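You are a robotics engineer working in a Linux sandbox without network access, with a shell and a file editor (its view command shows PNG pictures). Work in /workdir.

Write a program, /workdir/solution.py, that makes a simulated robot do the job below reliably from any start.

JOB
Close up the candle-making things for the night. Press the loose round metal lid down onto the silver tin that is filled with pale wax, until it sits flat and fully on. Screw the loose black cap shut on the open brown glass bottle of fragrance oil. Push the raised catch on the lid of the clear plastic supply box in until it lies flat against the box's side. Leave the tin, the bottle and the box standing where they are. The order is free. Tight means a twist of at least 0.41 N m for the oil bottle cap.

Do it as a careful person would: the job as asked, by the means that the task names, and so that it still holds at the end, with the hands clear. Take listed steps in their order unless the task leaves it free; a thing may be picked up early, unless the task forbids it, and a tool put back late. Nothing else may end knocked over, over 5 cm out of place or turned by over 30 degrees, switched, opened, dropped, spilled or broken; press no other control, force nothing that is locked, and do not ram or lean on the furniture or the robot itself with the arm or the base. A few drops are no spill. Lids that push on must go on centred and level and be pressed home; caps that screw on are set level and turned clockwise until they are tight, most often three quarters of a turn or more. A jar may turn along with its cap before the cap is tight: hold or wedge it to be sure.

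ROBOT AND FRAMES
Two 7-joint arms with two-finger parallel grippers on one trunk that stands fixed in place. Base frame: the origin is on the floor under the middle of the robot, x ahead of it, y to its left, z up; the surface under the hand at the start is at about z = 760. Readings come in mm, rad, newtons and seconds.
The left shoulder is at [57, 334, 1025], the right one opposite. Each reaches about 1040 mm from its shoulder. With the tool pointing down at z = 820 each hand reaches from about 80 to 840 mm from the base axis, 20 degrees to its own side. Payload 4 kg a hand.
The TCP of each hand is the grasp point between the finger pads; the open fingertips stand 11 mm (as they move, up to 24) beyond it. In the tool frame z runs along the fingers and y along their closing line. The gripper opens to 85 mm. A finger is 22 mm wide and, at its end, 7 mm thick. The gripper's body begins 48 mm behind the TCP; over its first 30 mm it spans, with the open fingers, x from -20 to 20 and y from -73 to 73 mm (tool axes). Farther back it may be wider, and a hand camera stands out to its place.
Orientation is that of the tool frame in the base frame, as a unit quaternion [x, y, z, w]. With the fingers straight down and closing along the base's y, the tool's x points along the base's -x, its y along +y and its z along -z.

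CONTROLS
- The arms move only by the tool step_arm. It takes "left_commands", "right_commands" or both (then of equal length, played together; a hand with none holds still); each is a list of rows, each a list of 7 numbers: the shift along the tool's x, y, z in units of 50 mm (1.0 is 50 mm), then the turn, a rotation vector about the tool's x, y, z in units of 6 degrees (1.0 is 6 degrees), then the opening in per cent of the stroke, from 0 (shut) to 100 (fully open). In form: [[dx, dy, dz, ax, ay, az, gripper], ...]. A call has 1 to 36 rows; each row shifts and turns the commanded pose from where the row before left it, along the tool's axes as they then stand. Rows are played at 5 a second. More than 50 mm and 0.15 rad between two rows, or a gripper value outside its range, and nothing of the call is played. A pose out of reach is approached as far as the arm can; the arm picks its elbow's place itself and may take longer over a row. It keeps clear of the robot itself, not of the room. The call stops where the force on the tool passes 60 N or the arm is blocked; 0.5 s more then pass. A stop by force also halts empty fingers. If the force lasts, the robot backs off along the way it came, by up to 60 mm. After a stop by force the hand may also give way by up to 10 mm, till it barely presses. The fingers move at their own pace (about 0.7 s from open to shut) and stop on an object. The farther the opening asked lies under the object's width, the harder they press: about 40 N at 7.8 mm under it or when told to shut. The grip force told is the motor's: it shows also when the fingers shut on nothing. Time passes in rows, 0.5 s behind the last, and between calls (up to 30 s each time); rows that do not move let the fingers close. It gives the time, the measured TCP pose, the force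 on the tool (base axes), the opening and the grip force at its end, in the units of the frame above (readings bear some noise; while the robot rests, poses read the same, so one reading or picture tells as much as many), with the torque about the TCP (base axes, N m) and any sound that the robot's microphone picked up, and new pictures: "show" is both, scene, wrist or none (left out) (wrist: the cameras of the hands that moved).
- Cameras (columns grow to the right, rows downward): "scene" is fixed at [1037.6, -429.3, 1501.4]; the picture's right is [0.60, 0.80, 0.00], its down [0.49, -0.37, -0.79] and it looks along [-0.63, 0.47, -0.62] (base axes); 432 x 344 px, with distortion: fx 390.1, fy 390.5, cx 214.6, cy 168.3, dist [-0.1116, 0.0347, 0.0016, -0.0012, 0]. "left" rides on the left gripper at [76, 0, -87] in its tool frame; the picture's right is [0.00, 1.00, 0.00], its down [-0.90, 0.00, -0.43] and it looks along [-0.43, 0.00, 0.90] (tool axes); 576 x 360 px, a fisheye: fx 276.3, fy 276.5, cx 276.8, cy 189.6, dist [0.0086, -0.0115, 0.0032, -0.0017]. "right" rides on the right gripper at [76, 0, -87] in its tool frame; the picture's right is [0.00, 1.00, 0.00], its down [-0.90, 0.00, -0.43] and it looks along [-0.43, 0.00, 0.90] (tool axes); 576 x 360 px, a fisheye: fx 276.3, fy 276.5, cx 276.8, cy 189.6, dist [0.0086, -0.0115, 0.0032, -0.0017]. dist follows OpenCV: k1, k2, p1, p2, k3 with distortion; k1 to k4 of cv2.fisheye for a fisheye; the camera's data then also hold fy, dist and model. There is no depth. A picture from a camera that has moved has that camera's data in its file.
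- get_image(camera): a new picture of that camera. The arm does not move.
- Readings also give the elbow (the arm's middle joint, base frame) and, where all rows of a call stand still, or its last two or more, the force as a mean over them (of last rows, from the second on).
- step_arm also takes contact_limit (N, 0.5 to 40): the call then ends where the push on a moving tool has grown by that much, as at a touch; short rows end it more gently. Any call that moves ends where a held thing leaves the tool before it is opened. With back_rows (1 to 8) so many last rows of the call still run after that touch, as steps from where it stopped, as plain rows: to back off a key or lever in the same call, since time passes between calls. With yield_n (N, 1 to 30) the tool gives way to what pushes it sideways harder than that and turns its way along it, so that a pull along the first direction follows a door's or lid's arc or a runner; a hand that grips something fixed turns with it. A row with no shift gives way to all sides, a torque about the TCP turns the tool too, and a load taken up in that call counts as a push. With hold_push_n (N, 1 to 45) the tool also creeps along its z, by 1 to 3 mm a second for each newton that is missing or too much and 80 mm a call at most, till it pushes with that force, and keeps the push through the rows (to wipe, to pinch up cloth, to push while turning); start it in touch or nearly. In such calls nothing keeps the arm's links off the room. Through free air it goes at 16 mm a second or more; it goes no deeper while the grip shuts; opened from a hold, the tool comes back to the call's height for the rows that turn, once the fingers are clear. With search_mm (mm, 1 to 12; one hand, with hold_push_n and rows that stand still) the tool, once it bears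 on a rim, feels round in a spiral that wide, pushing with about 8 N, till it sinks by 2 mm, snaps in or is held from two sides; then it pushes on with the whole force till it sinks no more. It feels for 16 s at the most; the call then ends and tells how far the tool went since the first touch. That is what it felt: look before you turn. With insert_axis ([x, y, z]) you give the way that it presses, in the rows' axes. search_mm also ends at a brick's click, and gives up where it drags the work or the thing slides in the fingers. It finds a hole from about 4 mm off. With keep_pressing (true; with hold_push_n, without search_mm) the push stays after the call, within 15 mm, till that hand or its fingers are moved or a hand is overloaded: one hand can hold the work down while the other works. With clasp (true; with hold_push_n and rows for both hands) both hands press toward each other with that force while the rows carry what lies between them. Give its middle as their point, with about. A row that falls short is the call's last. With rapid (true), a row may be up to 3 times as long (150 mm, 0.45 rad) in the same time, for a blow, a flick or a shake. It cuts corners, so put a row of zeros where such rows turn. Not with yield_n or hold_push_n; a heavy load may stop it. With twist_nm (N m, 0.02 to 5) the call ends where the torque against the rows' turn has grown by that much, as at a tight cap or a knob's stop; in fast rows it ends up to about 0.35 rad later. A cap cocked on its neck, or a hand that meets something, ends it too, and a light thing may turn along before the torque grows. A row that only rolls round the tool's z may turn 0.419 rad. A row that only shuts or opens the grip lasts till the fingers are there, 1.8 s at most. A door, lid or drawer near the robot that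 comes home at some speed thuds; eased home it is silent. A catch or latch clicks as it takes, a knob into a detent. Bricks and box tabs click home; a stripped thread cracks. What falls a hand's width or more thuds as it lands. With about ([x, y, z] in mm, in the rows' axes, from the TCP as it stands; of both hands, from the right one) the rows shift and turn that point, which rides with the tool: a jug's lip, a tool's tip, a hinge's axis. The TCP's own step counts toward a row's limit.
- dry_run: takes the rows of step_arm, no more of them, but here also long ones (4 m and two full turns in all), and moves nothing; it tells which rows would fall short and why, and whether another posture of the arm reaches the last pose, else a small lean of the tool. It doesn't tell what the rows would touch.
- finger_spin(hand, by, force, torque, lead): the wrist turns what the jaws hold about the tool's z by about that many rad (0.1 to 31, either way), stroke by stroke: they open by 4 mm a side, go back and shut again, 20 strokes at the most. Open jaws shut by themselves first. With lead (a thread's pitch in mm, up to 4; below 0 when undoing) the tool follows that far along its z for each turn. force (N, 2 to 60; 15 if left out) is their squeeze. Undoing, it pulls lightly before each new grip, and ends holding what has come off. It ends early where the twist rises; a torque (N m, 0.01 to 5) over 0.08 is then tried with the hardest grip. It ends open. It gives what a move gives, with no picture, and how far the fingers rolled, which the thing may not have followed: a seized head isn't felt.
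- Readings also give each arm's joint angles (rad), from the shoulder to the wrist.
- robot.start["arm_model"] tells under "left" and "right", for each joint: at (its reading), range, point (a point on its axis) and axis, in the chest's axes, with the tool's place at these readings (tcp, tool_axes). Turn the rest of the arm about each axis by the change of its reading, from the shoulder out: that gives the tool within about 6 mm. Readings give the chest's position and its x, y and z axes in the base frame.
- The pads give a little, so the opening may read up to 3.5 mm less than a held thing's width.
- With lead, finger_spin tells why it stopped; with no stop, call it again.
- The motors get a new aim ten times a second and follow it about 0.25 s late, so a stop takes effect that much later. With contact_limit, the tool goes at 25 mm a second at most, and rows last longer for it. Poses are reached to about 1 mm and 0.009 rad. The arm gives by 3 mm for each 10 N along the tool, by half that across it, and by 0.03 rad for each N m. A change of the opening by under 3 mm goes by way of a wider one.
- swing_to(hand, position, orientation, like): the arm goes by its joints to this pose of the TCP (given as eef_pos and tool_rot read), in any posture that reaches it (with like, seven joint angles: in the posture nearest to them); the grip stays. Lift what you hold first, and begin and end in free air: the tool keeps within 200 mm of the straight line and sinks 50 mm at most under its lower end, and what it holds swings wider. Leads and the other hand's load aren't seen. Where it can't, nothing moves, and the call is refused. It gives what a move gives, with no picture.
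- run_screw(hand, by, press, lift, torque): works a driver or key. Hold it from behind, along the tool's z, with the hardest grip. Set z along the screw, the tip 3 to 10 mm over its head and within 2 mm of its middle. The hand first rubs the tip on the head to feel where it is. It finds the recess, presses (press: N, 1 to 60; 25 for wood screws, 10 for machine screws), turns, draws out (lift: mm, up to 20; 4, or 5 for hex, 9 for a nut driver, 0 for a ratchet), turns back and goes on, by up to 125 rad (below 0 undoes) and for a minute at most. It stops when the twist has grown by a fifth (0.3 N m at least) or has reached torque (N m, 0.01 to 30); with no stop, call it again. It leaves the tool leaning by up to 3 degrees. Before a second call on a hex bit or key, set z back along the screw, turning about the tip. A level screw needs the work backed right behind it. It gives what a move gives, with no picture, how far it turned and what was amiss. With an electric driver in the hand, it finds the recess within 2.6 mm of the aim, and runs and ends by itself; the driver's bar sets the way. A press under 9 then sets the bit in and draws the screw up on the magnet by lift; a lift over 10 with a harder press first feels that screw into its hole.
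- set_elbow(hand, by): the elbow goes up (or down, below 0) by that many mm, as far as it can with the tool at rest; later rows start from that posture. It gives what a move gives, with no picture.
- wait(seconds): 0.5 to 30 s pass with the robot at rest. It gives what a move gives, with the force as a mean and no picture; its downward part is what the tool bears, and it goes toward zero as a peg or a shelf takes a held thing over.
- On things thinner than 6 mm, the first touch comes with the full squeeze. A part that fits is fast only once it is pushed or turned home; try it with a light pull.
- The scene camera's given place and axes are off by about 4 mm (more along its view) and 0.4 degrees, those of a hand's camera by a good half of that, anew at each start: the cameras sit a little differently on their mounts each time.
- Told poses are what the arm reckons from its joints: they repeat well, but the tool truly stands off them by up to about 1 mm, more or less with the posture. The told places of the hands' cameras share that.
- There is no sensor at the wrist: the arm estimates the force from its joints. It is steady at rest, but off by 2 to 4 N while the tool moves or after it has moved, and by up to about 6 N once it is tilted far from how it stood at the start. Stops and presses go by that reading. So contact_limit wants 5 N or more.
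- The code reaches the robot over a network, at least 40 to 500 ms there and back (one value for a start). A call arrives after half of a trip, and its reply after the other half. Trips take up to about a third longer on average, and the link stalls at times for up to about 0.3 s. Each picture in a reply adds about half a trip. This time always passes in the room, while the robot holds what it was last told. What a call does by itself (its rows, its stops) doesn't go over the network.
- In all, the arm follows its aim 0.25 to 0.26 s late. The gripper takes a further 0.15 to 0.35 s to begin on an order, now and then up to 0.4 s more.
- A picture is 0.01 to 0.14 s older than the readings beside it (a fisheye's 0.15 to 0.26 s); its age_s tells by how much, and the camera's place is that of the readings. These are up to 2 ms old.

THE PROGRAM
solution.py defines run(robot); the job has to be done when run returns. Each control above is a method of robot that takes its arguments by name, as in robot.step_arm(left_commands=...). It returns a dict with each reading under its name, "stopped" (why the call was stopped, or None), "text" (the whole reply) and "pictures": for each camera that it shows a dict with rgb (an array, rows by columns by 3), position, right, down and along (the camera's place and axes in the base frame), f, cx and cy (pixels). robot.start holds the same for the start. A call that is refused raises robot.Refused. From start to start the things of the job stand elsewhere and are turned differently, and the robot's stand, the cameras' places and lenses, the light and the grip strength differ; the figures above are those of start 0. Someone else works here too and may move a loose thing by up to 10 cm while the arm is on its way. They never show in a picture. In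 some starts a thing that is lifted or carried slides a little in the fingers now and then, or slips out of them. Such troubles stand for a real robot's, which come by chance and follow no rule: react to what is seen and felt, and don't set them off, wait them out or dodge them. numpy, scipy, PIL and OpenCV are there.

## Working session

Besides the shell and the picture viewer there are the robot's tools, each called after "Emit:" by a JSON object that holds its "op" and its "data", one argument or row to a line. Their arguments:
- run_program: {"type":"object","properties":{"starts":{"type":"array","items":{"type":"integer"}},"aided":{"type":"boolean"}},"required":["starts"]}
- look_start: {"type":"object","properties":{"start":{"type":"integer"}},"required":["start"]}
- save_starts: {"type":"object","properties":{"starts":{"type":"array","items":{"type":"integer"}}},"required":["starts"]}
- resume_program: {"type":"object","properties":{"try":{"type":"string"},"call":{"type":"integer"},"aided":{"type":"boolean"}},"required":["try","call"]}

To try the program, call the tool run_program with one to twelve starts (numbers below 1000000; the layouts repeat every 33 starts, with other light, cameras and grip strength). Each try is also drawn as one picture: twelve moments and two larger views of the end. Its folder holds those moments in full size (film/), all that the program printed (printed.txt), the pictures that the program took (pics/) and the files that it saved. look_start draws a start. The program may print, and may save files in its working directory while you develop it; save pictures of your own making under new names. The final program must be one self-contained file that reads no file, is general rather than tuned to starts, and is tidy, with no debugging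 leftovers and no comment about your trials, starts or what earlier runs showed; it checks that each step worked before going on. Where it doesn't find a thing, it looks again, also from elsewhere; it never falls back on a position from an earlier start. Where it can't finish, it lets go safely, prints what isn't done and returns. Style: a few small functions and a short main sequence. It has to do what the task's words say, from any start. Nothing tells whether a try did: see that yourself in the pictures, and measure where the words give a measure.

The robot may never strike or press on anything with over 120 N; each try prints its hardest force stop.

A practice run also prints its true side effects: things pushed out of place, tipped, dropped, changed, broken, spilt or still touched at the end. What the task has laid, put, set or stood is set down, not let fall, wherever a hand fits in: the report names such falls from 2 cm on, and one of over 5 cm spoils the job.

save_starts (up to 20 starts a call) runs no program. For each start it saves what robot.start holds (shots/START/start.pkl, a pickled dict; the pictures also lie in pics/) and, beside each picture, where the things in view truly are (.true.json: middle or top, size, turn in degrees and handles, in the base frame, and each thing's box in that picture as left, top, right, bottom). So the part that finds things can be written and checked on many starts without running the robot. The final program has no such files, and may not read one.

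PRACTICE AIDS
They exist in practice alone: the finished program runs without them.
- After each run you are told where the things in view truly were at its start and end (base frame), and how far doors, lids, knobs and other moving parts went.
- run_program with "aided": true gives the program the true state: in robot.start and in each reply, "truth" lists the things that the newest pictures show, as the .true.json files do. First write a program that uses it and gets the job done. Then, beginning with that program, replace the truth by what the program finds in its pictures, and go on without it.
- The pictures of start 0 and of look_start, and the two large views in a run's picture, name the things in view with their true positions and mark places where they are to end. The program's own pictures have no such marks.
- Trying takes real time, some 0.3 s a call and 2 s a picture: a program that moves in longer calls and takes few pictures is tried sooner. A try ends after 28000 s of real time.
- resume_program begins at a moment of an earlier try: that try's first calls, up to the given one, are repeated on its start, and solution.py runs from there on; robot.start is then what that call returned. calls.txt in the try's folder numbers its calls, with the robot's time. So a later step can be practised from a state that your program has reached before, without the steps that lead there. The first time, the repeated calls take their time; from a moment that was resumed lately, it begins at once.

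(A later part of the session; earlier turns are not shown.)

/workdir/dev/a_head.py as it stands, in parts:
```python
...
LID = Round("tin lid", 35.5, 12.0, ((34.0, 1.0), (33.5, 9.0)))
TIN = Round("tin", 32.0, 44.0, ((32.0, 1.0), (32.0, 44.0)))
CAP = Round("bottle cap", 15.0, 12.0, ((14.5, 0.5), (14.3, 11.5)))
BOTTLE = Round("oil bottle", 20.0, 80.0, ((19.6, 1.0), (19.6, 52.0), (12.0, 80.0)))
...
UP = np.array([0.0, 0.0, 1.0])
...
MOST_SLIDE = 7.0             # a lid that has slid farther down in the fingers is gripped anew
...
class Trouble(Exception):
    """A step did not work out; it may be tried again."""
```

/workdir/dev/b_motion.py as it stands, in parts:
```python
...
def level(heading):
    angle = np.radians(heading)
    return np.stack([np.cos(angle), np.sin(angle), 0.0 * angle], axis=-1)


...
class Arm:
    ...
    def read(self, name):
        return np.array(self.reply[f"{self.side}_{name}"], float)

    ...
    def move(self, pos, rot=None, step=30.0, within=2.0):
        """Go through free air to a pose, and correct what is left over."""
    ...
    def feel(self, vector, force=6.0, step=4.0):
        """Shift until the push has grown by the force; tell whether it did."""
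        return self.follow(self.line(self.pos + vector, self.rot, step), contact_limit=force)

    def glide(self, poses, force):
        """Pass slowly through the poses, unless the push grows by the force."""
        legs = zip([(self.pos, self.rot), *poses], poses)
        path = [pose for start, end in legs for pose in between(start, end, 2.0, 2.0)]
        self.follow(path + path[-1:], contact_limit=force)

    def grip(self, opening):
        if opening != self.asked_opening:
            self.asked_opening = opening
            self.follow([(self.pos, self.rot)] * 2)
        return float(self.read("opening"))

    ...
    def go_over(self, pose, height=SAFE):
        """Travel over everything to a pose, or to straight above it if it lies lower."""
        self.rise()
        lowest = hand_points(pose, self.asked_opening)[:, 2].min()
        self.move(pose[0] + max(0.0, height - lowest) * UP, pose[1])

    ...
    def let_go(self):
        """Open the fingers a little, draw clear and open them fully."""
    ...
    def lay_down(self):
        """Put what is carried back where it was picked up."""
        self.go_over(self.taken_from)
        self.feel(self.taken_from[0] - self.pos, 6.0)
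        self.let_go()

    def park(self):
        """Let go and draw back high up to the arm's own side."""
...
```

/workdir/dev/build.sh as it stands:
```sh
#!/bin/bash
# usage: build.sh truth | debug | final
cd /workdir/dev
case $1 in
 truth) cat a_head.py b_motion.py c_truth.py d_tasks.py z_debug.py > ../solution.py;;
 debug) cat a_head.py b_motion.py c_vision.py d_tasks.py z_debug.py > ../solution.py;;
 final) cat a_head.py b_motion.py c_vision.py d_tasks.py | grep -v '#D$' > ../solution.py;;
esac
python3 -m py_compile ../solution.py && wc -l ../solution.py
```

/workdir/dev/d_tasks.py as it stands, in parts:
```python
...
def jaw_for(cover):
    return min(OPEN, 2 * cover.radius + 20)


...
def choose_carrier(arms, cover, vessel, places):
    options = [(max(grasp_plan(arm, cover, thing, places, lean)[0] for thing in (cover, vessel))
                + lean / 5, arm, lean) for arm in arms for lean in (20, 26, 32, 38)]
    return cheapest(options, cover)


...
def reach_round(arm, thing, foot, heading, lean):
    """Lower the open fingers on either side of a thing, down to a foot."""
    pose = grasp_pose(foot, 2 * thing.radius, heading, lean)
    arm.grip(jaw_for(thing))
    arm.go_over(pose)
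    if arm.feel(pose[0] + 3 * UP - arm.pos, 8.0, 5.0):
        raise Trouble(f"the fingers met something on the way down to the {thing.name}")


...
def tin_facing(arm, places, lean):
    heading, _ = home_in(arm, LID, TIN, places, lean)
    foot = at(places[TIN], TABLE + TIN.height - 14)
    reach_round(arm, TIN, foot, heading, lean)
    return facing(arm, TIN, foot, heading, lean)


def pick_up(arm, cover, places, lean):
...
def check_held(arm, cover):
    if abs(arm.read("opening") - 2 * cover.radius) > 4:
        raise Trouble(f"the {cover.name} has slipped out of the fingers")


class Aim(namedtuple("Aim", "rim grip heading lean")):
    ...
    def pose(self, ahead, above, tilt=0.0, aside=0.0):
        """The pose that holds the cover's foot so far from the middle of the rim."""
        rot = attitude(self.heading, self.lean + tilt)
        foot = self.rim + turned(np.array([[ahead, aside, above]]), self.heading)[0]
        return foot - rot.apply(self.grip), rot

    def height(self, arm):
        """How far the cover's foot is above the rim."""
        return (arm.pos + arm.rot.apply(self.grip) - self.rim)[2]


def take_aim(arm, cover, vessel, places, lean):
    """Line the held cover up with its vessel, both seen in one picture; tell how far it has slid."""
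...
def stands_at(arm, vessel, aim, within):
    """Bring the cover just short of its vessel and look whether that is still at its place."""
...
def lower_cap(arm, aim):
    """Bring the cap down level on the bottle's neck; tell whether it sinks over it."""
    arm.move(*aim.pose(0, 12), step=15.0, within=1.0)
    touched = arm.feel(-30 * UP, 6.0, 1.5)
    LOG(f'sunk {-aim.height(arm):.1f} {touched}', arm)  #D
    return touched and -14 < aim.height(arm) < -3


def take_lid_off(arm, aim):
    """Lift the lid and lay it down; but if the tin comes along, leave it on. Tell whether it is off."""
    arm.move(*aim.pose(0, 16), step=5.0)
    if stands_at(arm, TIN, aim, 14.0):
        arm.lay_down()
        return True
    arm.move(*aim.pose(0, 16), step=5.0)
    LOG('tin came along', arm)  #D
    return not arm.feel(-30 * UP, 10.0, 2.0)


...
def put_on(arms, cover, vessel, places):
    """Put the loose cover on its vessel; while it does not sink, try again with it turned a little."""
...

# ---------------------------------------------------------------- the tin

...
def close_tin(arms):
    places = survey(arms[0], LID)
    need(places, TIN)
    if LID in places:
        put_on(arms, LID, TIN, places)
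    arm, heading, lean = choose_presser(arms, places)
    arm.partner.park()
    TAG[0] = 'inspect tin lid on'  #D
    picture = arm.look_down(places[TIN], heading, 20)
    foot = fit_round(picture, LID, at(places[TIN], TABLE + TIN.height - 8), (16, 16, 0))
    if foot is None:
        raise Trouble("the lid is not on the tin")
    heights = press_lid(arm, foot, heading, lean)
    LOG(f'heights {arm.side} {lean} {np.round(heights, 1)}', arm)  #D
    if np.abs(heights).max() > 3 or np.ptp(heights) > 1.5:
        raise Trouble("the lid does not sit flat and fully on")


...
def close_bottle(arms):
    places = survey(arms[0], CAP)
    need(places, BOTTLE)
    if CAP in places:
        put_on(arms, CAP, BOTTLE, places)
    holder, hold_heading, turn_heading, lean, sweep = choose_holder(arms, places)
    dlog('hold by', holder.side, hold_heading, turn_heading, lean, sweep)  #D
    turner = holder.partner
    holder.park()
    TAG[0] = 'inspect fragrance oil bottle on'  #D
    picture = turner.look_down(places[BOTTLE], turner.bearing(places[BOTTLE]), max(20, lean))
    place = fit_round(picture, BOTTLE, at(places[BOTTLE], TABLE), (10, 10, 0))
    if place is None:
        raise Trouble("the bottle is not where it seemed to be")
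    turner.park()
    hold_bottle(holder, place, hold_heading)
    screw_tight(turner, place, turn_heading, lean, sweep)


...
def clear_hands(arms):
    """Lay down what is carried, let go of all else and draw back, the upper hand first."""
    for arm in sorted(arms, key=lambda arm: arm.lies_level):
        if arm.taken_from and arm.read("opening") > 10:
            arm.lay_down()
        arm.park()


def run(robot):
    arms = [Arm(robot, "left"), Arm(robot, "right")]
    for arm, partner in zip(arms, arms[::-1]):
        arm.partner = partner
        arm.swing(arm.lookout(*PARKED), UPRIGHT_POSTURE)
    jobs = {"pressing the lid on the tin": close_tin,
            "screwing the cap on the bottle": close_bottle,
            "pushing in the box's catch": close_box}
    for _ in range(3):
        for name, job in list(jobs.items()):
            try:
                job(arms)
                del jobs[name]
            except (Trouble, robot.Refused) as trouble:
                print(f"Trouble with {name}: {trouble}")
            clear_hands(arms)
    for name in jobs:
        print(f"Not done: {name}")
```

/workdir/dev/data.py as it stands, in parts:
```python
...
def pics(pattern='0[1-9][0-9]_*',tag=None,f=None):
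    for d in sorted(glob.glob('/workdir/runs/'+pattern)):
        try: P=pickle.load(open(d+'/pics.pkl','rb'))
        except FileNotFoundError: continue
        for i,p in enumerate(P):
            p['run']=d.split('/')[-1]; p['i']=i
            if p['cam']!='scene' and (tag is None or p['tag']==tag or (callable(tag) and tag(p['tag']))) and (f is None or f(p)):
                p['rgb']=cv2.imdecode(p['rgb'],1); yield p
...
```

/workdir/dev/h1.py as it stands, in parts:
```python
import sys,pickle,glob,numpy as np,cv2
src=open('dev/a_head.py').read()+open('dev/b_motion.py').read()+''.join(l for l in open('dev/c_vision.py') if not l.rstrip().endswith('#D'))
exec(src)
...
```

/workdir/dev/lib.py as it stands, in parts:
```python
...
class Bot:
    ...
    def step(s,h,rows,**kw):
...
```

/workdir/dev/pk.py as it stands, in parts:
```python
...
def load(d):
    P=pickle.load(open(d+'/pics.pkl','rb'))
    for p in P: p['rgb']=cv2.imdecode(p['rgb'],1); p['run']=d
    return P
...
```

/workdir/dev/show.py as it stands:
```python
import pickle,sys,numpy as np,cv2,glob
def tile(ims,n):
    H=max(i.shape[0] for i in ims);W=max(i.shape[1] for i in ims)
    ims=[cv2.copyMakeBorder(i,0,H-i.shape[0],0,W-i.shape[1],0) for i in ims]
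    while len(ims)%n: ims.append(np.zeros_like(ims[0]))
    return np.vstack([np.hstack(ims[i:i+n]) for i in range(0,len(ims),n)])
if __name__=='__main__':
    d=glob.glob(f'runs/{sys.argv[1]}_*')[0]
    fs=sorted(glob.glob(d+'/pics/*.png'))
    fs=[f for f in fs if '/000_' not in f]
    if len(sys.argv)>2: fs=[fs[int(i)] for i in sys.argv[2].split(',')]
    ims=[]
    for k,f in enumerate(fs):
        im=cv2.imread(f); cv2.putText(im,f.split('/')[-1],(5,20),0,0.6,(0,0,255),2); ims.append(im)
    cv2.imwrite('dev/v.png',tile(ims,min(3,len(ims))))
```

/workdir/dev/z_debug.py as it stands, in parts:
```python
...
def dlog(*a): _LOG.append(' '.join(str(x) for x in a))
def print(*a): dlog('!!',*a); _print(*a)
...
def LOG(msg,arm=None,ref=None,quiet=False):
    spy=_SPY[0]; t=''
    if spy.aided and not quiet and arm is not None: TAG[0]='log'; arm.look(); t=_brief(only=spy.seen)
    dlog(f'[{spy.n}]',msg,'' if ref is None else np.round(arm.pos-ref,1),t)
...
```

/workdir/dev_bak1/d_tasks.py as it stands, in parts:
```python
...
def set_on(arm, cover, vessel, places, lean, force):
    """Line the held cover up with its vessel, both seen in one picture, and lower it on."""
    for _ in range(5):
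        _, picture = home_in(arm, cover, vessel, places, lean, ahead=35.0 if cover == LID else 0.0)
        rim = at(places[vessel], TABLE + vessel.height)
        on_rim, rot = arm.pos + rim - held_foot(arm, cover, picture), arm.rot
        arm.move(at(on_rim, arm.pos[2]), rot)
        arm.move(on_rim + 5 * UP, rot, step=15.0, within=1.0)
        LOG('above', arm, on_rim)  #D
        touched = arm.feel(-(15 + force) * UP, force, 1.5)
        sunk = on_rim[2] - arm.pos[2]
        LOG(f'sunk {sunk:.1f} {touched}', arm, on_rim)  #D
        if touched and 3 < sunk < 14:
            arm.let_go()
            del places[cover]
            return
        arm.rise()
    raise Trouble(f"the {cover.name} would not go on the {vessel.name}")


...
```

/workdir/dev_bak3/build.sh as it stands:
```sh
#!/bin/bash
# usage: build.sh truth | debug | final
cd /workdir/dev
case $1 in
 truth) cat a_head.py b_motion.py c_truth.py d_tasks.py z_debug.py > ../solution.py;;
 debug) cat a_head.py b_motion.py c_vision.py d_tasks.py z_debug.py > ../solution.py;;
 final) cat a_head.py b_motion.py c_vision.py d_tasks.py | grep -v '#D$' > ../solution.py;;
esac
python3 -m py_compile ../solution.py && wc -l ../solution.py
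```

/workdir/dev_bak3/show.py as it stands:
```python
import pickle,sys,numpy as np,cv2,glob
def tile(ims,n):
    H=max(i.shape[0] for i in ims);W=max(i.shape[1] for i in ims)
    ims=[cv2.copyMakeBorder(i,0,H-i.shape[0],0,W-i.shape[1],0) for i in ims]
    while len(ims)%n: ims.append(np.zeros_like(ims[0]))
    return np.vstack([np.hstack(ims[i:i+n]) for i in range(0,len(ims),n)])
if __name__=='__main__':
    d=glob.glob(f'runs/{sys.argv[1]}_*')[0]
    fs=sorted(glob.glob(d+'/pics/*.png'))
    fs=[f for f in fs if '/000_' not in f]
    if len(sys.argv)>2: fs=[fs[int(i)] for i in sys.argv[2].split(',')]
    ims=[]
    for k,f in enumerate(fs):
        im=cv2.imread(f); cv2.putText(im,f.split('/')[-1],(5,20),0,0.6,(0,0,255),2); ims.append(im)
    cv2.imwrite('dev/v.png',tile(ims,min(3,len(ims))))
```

```bash
cd /workdir && cat dev/pk.py; python3 - <<'E'
import pickle
P=pickle.load(open('/workdir/runs/036_start16/pics.pkl','rb'))
for i,p in enumerate(P):
    t=p['truth']
    print(i,p['n'],p['cam'],p['tag'],[(k[-6:],t[k]['centre'],t[k]['tilt']) for k in ('tin lid','lavender tin candle') if k in p['seen']])
E
```

```text
import pickle,glob,sys,cv2,numpy as np
sys.path.insert(0,'/workdir/dev')
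from show import tile
def load(d):
    P=pickle.load(open(d+'/pics.pkl','rb'))
    for p in P: p['rgb']=cv2.imdecode(p['rgb'],1); p['run']=d
    return P
def sheet(ims,labels,n=3,out='dev/v.png',scale=1.):
    o=[]
    for im,l in zip(ims,labels):
        im=np.ascontiguousarray(im[...,::-1]) if im.ndim==3 else cv2.cvtColor(im,cv2.COLOR_GRAY2BGR)
        if scale!=1: im=cv2.resize(im,None,fx=scale,fy=scale,interpolation=cv2.INTER_AREA if scale<1 else cv2.INTER_CUBIC)
        cv2.putText(im,l,(3,14),0,0.45,(0,0,255),1); o.append(im)
    cv2.imwrite(out,tile(o,min(n,len(o))))
if __name__=='__main__':
    P=load('runs/'+sys.argv[1])
    if len(sys.argv)==2:
        for i,p in enumerate(P): print(i,p['n'],p['cam'],p['tag'])
    else:
        idx=[int(i) for i in sys.argv[2].split(',')]
        sheet([P[i]['rgb'] for i in idx],[f"{i} {P[i]['tag']}" for i in idx],int(sys.argv[3]) if len(sys.argv)>3 else 3)
0 4 left survey [('in lid', [680.0, 150.0, 766.0], 0), ('candle', [688.0, 236.0, 782.0], 0)]
1 6 left survey [('in lid', [680.0, 150.0, 766.0], 0), ('candle', [688.0, 236.0, 782.0], 0)]
2 8 left survey [('in lid', [680.0, 150.0, 766.0], 0), ('candle', [688.0, 236.0, 782.0], 0)]
3 10 right survey [('in lid', [680.0, 150.0, 766.0], 0), ('candle', [688.0, 236.0, 782.0], 0)]
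4 12 right survey [('candle', [688.0, 236.0, 782.0], 0)]
5 14 right survey [('in lid', [680.0, 150.0, 766.0], 0), ('candle', [688.0, 236.0, 782.0], 0)]
6 16 left inspect lavender tin candle held [('in lid', [680.0, 150.0, 766.0], 0), ('candle', [688.0, 236.0, 782.0], 0)]
7 29 left log [('in lid', [680.0, 150.0, 766.0], 0), ('candle', [680.0, 325.0, 782.0], 0)]
8 32 left inspect tin lid [('in lid', [680.0, 150.0, 766.0], 0), ('candle', [680.0, 325.0, 782.0], 0)]
9 45 left log [('in lid', [679.0, 151.0, 766.0], 0), ('candle', [680.0, 325.0, 782.0], 0)]
10 50 left inspect lavender tin candle held [('in lid', [617.0, 247.0, 873.0], 0), ('candle', [680.0, 325.0, 782.0], 0)]
11 52 left survey [('in lid', [513.0, 60.0, 1018.0], 12), ('candle', [680.0, 325.0, 782.0], 0)]
12 54 left survey [('in lid', [645.0, 140.0, 1012.0], 11), ('candle', [680.0, 325.0, 782.0], 0)]
13 56 left survey [('in lid', [484.0, 320.0, 1013.0], 11), ('candle', [680.0, 325.0, 782.0], 0)]
14 58 right survey [('in lid', [484.0, 320.0, 1013.0], 11), ('candle', [680.0, 325.0, 782.0], 0)]
15 60 right survey [('in lid', [484.0, 320.0, 1013.0], 11), ('candle', [680.0, 325.0, 782.0], 0)]
16 62 right survey [('in lid', [484.0, 320.0, 1013.0], 11), ('candle', [680.0, 325.0, 782.0], 0)]
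17 64 left inspect lavender tin candle held [('in lid', [608.0, 327.0, 867.0], 1), ('candle', [680.0, 325.0, 782.0], 0)]
18 67 left near lavender tin candle [('in lid', [655.0, 322.0, 827.0], 1), ('candle', [680.0, 325.0, 782.0], 0)]
19 72 left log [('in lid', [683.0, 325.0, 810.0], 1), ('candle', [684.0, 326.0, 782.0], 0)]
20 75 left inspect lavender tin candle held [('in lid', [605.0, 327.0, 867.0], 1), ('candle', [684.0, 326.0, 782.0], 0)]
21 78 left near lavender tin candle [('in lid', [660.0, 323.0, 827.0], 1), ('candle', [684.0, 326.0, 782.0], 0)]
22 83 left log [('in lid', [681.0, 325.0, 809.0], 3), ('candle', [679.0, 325.0, 782.0], 0)]
23 86 left inspect lavender tin candle held [('in lid', [610.0, 327.0, 867.0], 1), ('candle', [635.0, 321.0, 782.0], 0)]
24 88 left survey [('in lid', [512.0, 60.0, 1011.0], 11), ('candle', [635.0, 321.0, 782.0], 0)]
25 90 left survey [('in lid', [645.0, 140.0, 1012.0], 11), ('candle', [635.0, 321.0, 782.0], 0)]
26 92 left survey [('in lid', [482.0, 319.0, 1013.0], 11), ('candle', [635.0, 321.0, 782.0], 0)]
27 94 right survey [('in lid', [483.0, 319.0, 1013.0], 11), ('candle', [635.0, 321.0, 782.0], 0)]
28 96 right survey [('in lid', [483.0, 319.0, 1013.0], 11), ('candle', [635.0, 321.0, 782.0], 0)]
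29 98 right survey [('in lid', [483.0, 319.0, 1013.0], 11), ('candle', [635.0, 321.0, 782.0], 0)]
30 100 left inspect lavender tin candle held [('in lid', [561.0, 324.0, 862.0], 4), ('candle', [635.0, 321.0, 782.0], 0)]
31 102 scene end [('in lid', [655.0, 140.0, 766.0], 0), ('candle', [635.0, 321.0, 782.0], 0)]
```

```bash
cd /workdir && python3 dev/pk.py 036_start16 2,20,22,23,26,30 2; ls runs/036_start16 runs/036_start16/film
```

```text
runs/036_start16:
calls.pkl
calls.txt
film
film.png
log.txt
pics
pics.pkl
printed.txt
solution.py

runs/036_start16/film:
00_0s.png
01_16s.png
02_36s.png
03_47s.png
04_59s.png
05_72s.png
06_90s.png
07_106s.png
08_120s.png
09_139s.png
10_166s.png
11_166s.png
```

View /workdir/dev/v.png

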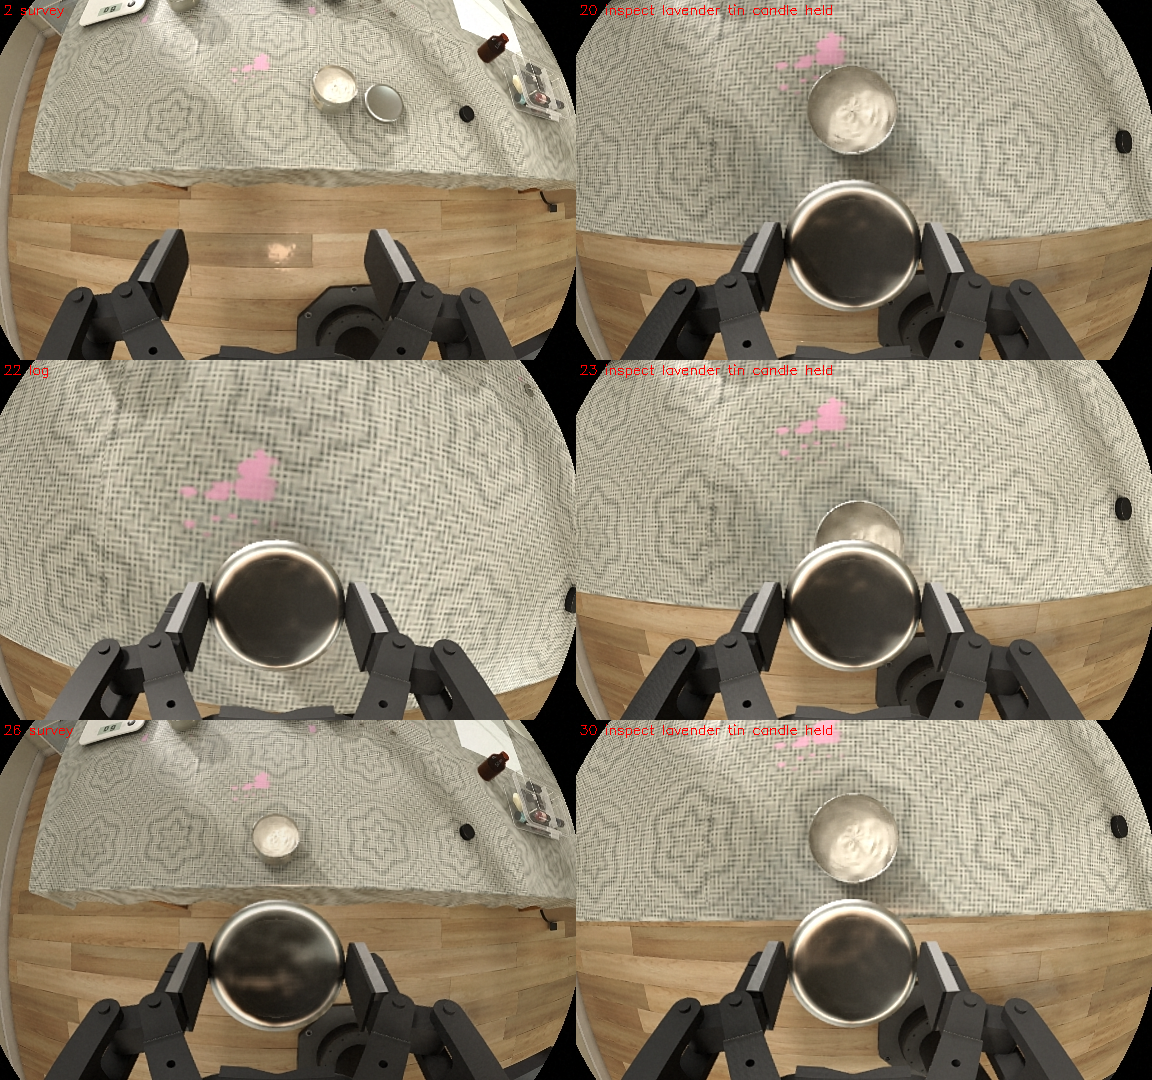

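```bash
cd /workdir && for d in runs/02[6-9]_* runs/03*; do [ -f $d/log.txt ] || continue; z=$(grep -E "heights" $d/log.txt | tail -1 | sed -E 's/.*lid \[[0-9]+, -?[0-9]+, ([0-9]+)\].*/\1/' | cut -c1-4); s=$(grep -E "heard: snap" $d/log.txt | head -1 | sed -E 's/.*\[([0-9]+)\].*/\1/'); f=$(grep -E "first touch" $d/log.txt | tail -1 | sed -E 's/^\[([0-9]+)\] first touch ([-0-9.]+).*/\1 \2/'); h=$(grep heights $d/log.txt | tail -1 | sed -E 's/.*heights [a-z]+ [0-9]+ (\[[^]]*\]).*/\1/'); [ -n "$z" ] && echo "$(basename $d) z=$z snap@$s touch@$f $h"; done; python3 - <<'E'
import pickle,numpy as np
for run,a,b in (('036_start17',58,74),('036_start3',54,70)):
  C=pickle.load(open(f'/workdir/runs/{run}/calls.pkl','rb'))
  for n,k,kw,r in C[a:b]:
    if k!='get_image': print(n,kw.get('contact_limit'),np.round(r.get('left_eef_pos',[0]),1),r.get('left_opening'),r.get('left_ft_force'),bool(r.get('stopped')),round(r.get('time',0),1),r.get('heard'))
E
```

```text
028_start10 z=800 snap@49 touch@48 2.3 [1.1 1.2 1.  1. ]
028_start11 z=800 snap@31 touch@41 0.2 [0.  0.  0.2 0.1]
028_start13 z=800 snap@42 touch@52 -0.2 [-0.2 -0.  -0.   0.1]
028_start14 z=800 snap@37 touch@47 0.1 [0.3 0.2 0.3 0.3]
028_start3 z=802 snap@57 touch@65 0.6 [0.5 0.5 0.5 0.4]
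028_start32 z=800 snap@32 touch@42 -0.9 [-1.  -0.9 -1.  -0.9]
028_start4 z=800 snap@48 touch@47 1.7 [0.5 0.5 0.6 0.7]
028_start5 z=800 snap@31 touch@41 1.9 [1.9 1.8 1.9 1.9]
028_start6 z=800 snap@42 touch@41 1.5 [0.4 0.5 0.3 0.6]
028_start7 z=800 snap@53 touch@52 1.2 [-0.1  0.1 -0.1 -0.1]
028_start8 z=800 snap@45 touch@55 -0.0 [-0.4 -0.2 -0.2 -0.2]
035_start0 z=800 snap@42 touch@41 1.3 [0.2 0.2 0.1 0.3]
035_start1 z=800 snap@43 touch@42 0.2 [-0.9 -1.  -1.2 -0.9]
035_start12 z=800 snap@66 touch@65 1.3 [0.1 0.2 0.1 0.3]
035_start14 z=800 snap@52 touch@51 1.5 [0.3 0.2 0.1 0.2]
035_start15 z=800 snap@63 touch@62 1.2 [0.2 0.3 0.3 0.3]
035_start16 z=800 snap@45 touch@44 1.0 [-0.2 -0.1 -0.2 -0.1]
035_start18 z=800 snap@157 touch@156 1.3 [-0.  -0.  -0.1 -0.1]
035_start2 z=800 snap@44 touch@43 1.4 [ 0.3  0.4  0.3 -0. ]
035_start3 z=802 snap@90 touch@132 0.7 [0.8 0.6 0.3 0.5]
035_start7 z=800 snap@65 touch@64 1.0 [-0.2 -0.1 -0.1 -0. ]
035_start9 z=800 snap@42 touch@41 1.1 [-0.2 -0.1 -0.2 -0.1]
036_start17 z=802 snap@63 touch@71 1.2 [1.2 1.  1.2 1.1]
036_start3 z=800 snap@68 touch@67 0.5 [-0.6 -0.9 -0.5 -0.6]
036_start4 z=800 snap@84 touch@83 1.6 [0.5 0.7 0.4 0.5]
59 5.0 [780.1 206.5 829.9] 68.7 [0.1, -1.6, -1.5] True 109.6 None
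60 15.0 [778.3 192.8 827.8] 68.7 [-1.4, -1.8, -2.5] False 116.5 None
61 7.0 [779.4 193.7 821.3] 68.7 [-1.7, -2.4, -0.4] True 119.4 None
63 None [779.3 193.7 821. ] 85.3 [-1.7, -2.2, -1.5] False 121.4 snap
64 None [778.  193.9 874.4] 85.3 [-0.6, -2.6, -2.4] False 122.9 None
65 None [736.1 202.3 874.3] 85.3 [-1.7, -1.6, -1.0] False 124.5 None
67 None [736.2 202.3 874.1] 0.0 [-1.6, -1.7, -0.7] False 127.2 None
68 None [735.7 202.6 885.2] 0.0 [-1.4, -1.4, -1.3] False 128.3 None
69 None [787.5 191.3 885.3] 0.0 [-0.1, 0.3, -1.2] False 129.9 None
70 None [786.5 192.4 850.5] 0.0 [0.6, 1.2, 0.0] False 131.3 None
71 5.0 [786.2 193.  833.7] 0.0 [1.1, 1.7, 0.2] True 134.8 None
72 28.0 [787.3 192.7 833.7] 0.0 [-0.2, 2.7, 1.3] True 137.7 None
73 None [786.1 192.5 844.8] 0.0 [0.3, 3.5, -2.5] False 138.9 None
74 None [767.8 195.7 844.1] 0.0 [1.6, -0.6, -2.0] False 140.1 None
55 5.0 [718.2  45.1 824.1] 68.9 [-0.1, -1.4, 1.9] True 98.4 None
56 15.0 [712.2  33.6 821.6] 68.9 [-0.2, -2.4, -1.2] False 105.0 None
57 7.0 [712.1  33.6 815.9] 68.9 [0.0, -2.3, 3.1] True 107.3 None
59 None [712.2  33.5 815.1] 84.7 [1.3, -2.4, -0.2] False 109.0 None
60 None [712.3  33.6 874.3] 84.7 [-0.1, -1.4, -0.5] False 110.3 None
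61 None [673.3  52.3 872.8] 84.7 [-1.2, -2.1, -1.4] False 111.8 None
63 None [673.7  52.5 873.4] 0.0 [-1.3, -2.9, -1.3] False 114.2 None
64 None [673.6  52.5 885.8] 0.0 [0.9, -0.6, -1.2] False 115.2 None
65 None [719.2  30.5 885. ] 0.0 [1.1, -1.2, 1.2] False 116.6 None
66 None [719.2  30.7 849.9] 0.0 [0.1, -1.2, -1.8] False 117.8 None
67 5.0 [720.2  30.3 833. ] 0.0 [1.6, -3.2, -0.2] True 121.1 None
68 28.0 [723.4  28.3 831.7] 0.0 [-0.5, -2.7, 3.4] True 124.0 snap
69 None [722.8  28.3 842.4] 0.0 [0.6, -1.4, -1.8] False 125.0 None
70 None [702.1  39.1 845.2] 0.0 [1.6, -3.3, -0.2] False 126.0 None
```

```bash
cd /workdir && python3 - <<'E'
import re
p='dev/d_tasks.py'; s=open(p).read()
s=s.replace('''        arm.grip(jaw_for(thing))
    found =''','''        arm.grip(jaw_for(thing))
        if widths[-1] < 2 * thing.radius - 4:
            raise Trouble(f"the fingers missed the {thing.name}")
    found =''')
a=s.index('def take_lid_off'); b=s.index('# ---------------------------------------------------------------- the tin')
s=s[:a]+'''def tin_comes_along(arm, aim):
    """Lift the lid a little and look; if it holds the tin, set both down again."""
    arm.move(*aim.pose(0, 16), step=5.0)
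    if stands_at(arm, TIN, aim, 14.0):
        return False
    arm.move(*aim.pose(0, 16), step=5.0)
    LOG('tin came along', arm)  #D
    return arm.feel(-10 * UP, 6.0, 1.5) or arm.feel(-10 * UP, 6.0, 1.5) and aim.height(arm) < -1.5


def hook_lid(arm, aim, slid, side):
    """Hook the tilted lid's edge over the tin's rim, draw the tin into it and fold the lid down.

    Tell whether it is on. One that has slid far or tipped in the fingers is not tried.
    """
    arm.move(*aim.pose(0, 14, aside=12), step=15.0, within=1.0)
    arm.feel(-22 * UP, 5.0, 1.5)
    check_held(arm, LID)
    rim = aim.height(arm)  #D
    if not -5 < slid + aim.height(arm) < MOST_SLIDE:
        LOG(f'rim {rim:.1f} slid {slid:.1f}', arm)  #D
        return False
    aim = aim._replace(rim=aim.rim + aim.height(arm) * UP)
    hook = [(-9, 3, 0), (-9, 3, 12), (3, 3, 12), (4, -2, 2)]
    arm.glide([aim.pose(0, 3, aside=12)]
              + [aim.pose(side * ahead, above, side * tilt) for ahead, above, tilt in hook], 15.0)
    aim = aim._replace(rim=aim.rim + 4 * side * level(aim.heading))
    for tilt, force in ((2, 5.0), (-6, 10.0)):
        arm.glide([aim.pose(0, aim.height(arm), tilt * side)], 15.0)
        arm.feel(-(7 + aim.height(arm)) * UP, force, 1.0)
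        LOG(f'hook {side} {tilt} rim {rim:.1f} slid {slid:.1f} sunk {-aim.height(arm):.1f}', arm)  #D
        if aim.height(arm) < -5.5:
            return True
        if aim.height(arm) > -1.5:
            break
    return tin_comes_along(arm, aim)


def put_lid_on(arms, places):
    """Put the lid on the tin, facet on facet; if it does not sink, lay it down and begin anew."""
    arm, lean = choose_carrier(arms, LID, TIN, places)
    dlog('tin lid by', arm.side, lean)  #D
    for side in (1, -1) * 3:
        facet = tin_facing(arm, places, lean)
        pick_up(arm, LID, places, lean)
        aim, slid = take_aim(arm, LID, TIN, places, lean)
        aim = aim._replace(heading=aim.heading + (facet - aim.heading + 15) % 30 - 15)
        if slid >= MOST_SLIDE: dlog('slid', slid)  #D
        if slid < MOST_SLIDE:
            arm.go_over(aim.pose(-25, 16))
            if stands_at(arm, TIN, aim, 3.5) and hook_lid(arm, aim, slid, side):
                return arm.let_go()
        arm.lay_down()
    raise Trouble("the lid would not go on the tin")


def put_cap_on(arms, places):
    arm, lean = choose_carrier(arms, CAP, BOTTLE, places)
    dlog('bottle cap by', arm.side, lean)  #D
    pick_up(arm, CAP, places, lean)
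    for _ in range(5):
        aim, _ = take_aim(arm, CAP, BOTTLE, places, lean)
        arm.go_over(aim.pose(-25, 16))
        if stands_at(arm, BOTTLE, aim, 3.5) and lower_cap(arm, aim):
            return arm.let_go()
    raise Trouble("the cap would not go on the bottle")


'''+s[b:]
s=s.replace('''        put_on(arms, LID, TIN, places)
''','''        put_lid_on(arms, places)
        del places[LID]
''').replace('''        put_on(arms, CAP, BOTTLE, places)
''','''        put_cap_on(arms, places)
        del places[CAP]
''')
s=s.replace('''        if arm.taken_from and arm.read("opening") > 10:
            arm.lay_down()
        arm.park()
''','''        for step in (arm.lay_down, arm.park, arm.park):
            try:
                step()
            except (Trouble, arm.robot.Refused) as trouble:
                print(f"Trouble with clearing the {arm.side} hand: {trouble}")
''').replace("    for _ in range(3):\n        for name, job","    for _ in range(5):\n        for name, job")
open(p,'w').write(s)
p='dev/b_motion.py'; s=open(p).read()
s=s.replace('''        """Put what is carried back where it was picked up."""
        self.go_over(self.taken_from)
        self.feel(self.taken_from[0] - self.pos, 6.0)
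        self.let_go()
''','''        """Put what is carried back where it was picked up."""
        if self.taken_from and self.read("opening") > 20:
            self.go_over(self.taken_from)
            self.feel(self.taken_from[0] - self.pos, 6.0)
            self.let_go()
''')
open(p,'w').write(s)
E
grep -n "def tin_comes_along" -A10 dev/d_tasks.py
```

```text
148:def tin_comes_along(arm, aim):
149-    """Lift the lid a little and look; if it holds the tin, set both down again."""
150-    arm.move(*aim.pose(0, 16), step=5.0)
151-    if stands_at(arm, TIN, aim, 14.0):
152-        return False
153-    arm.move(*aim.pose(0, 16), step=5.0)
154-    LOG('tin came along', arm)  #D
155-    return arm.feel(-10 * UP, 6.0, 1.5) or arm.feel(-10 * UP, 6.0, 1.5) and aim.height(arm) < -1.5
156-
157-
158-def hook_lid(arm, aim, slid, side):
```

```bash
cd /workdir && sed -i 's/    return arm.feel(-10 \* UP, 6.0, 1.5) or .*/    return arm.feel(-30 * UP, 10.0, 2.0)/' dev/d_tasks.py && bash dev/build.sh debug; echo 'close_bottle=close_box=lambda *a: None' >> solution.py
```

```text
1072 ../solution.py
```

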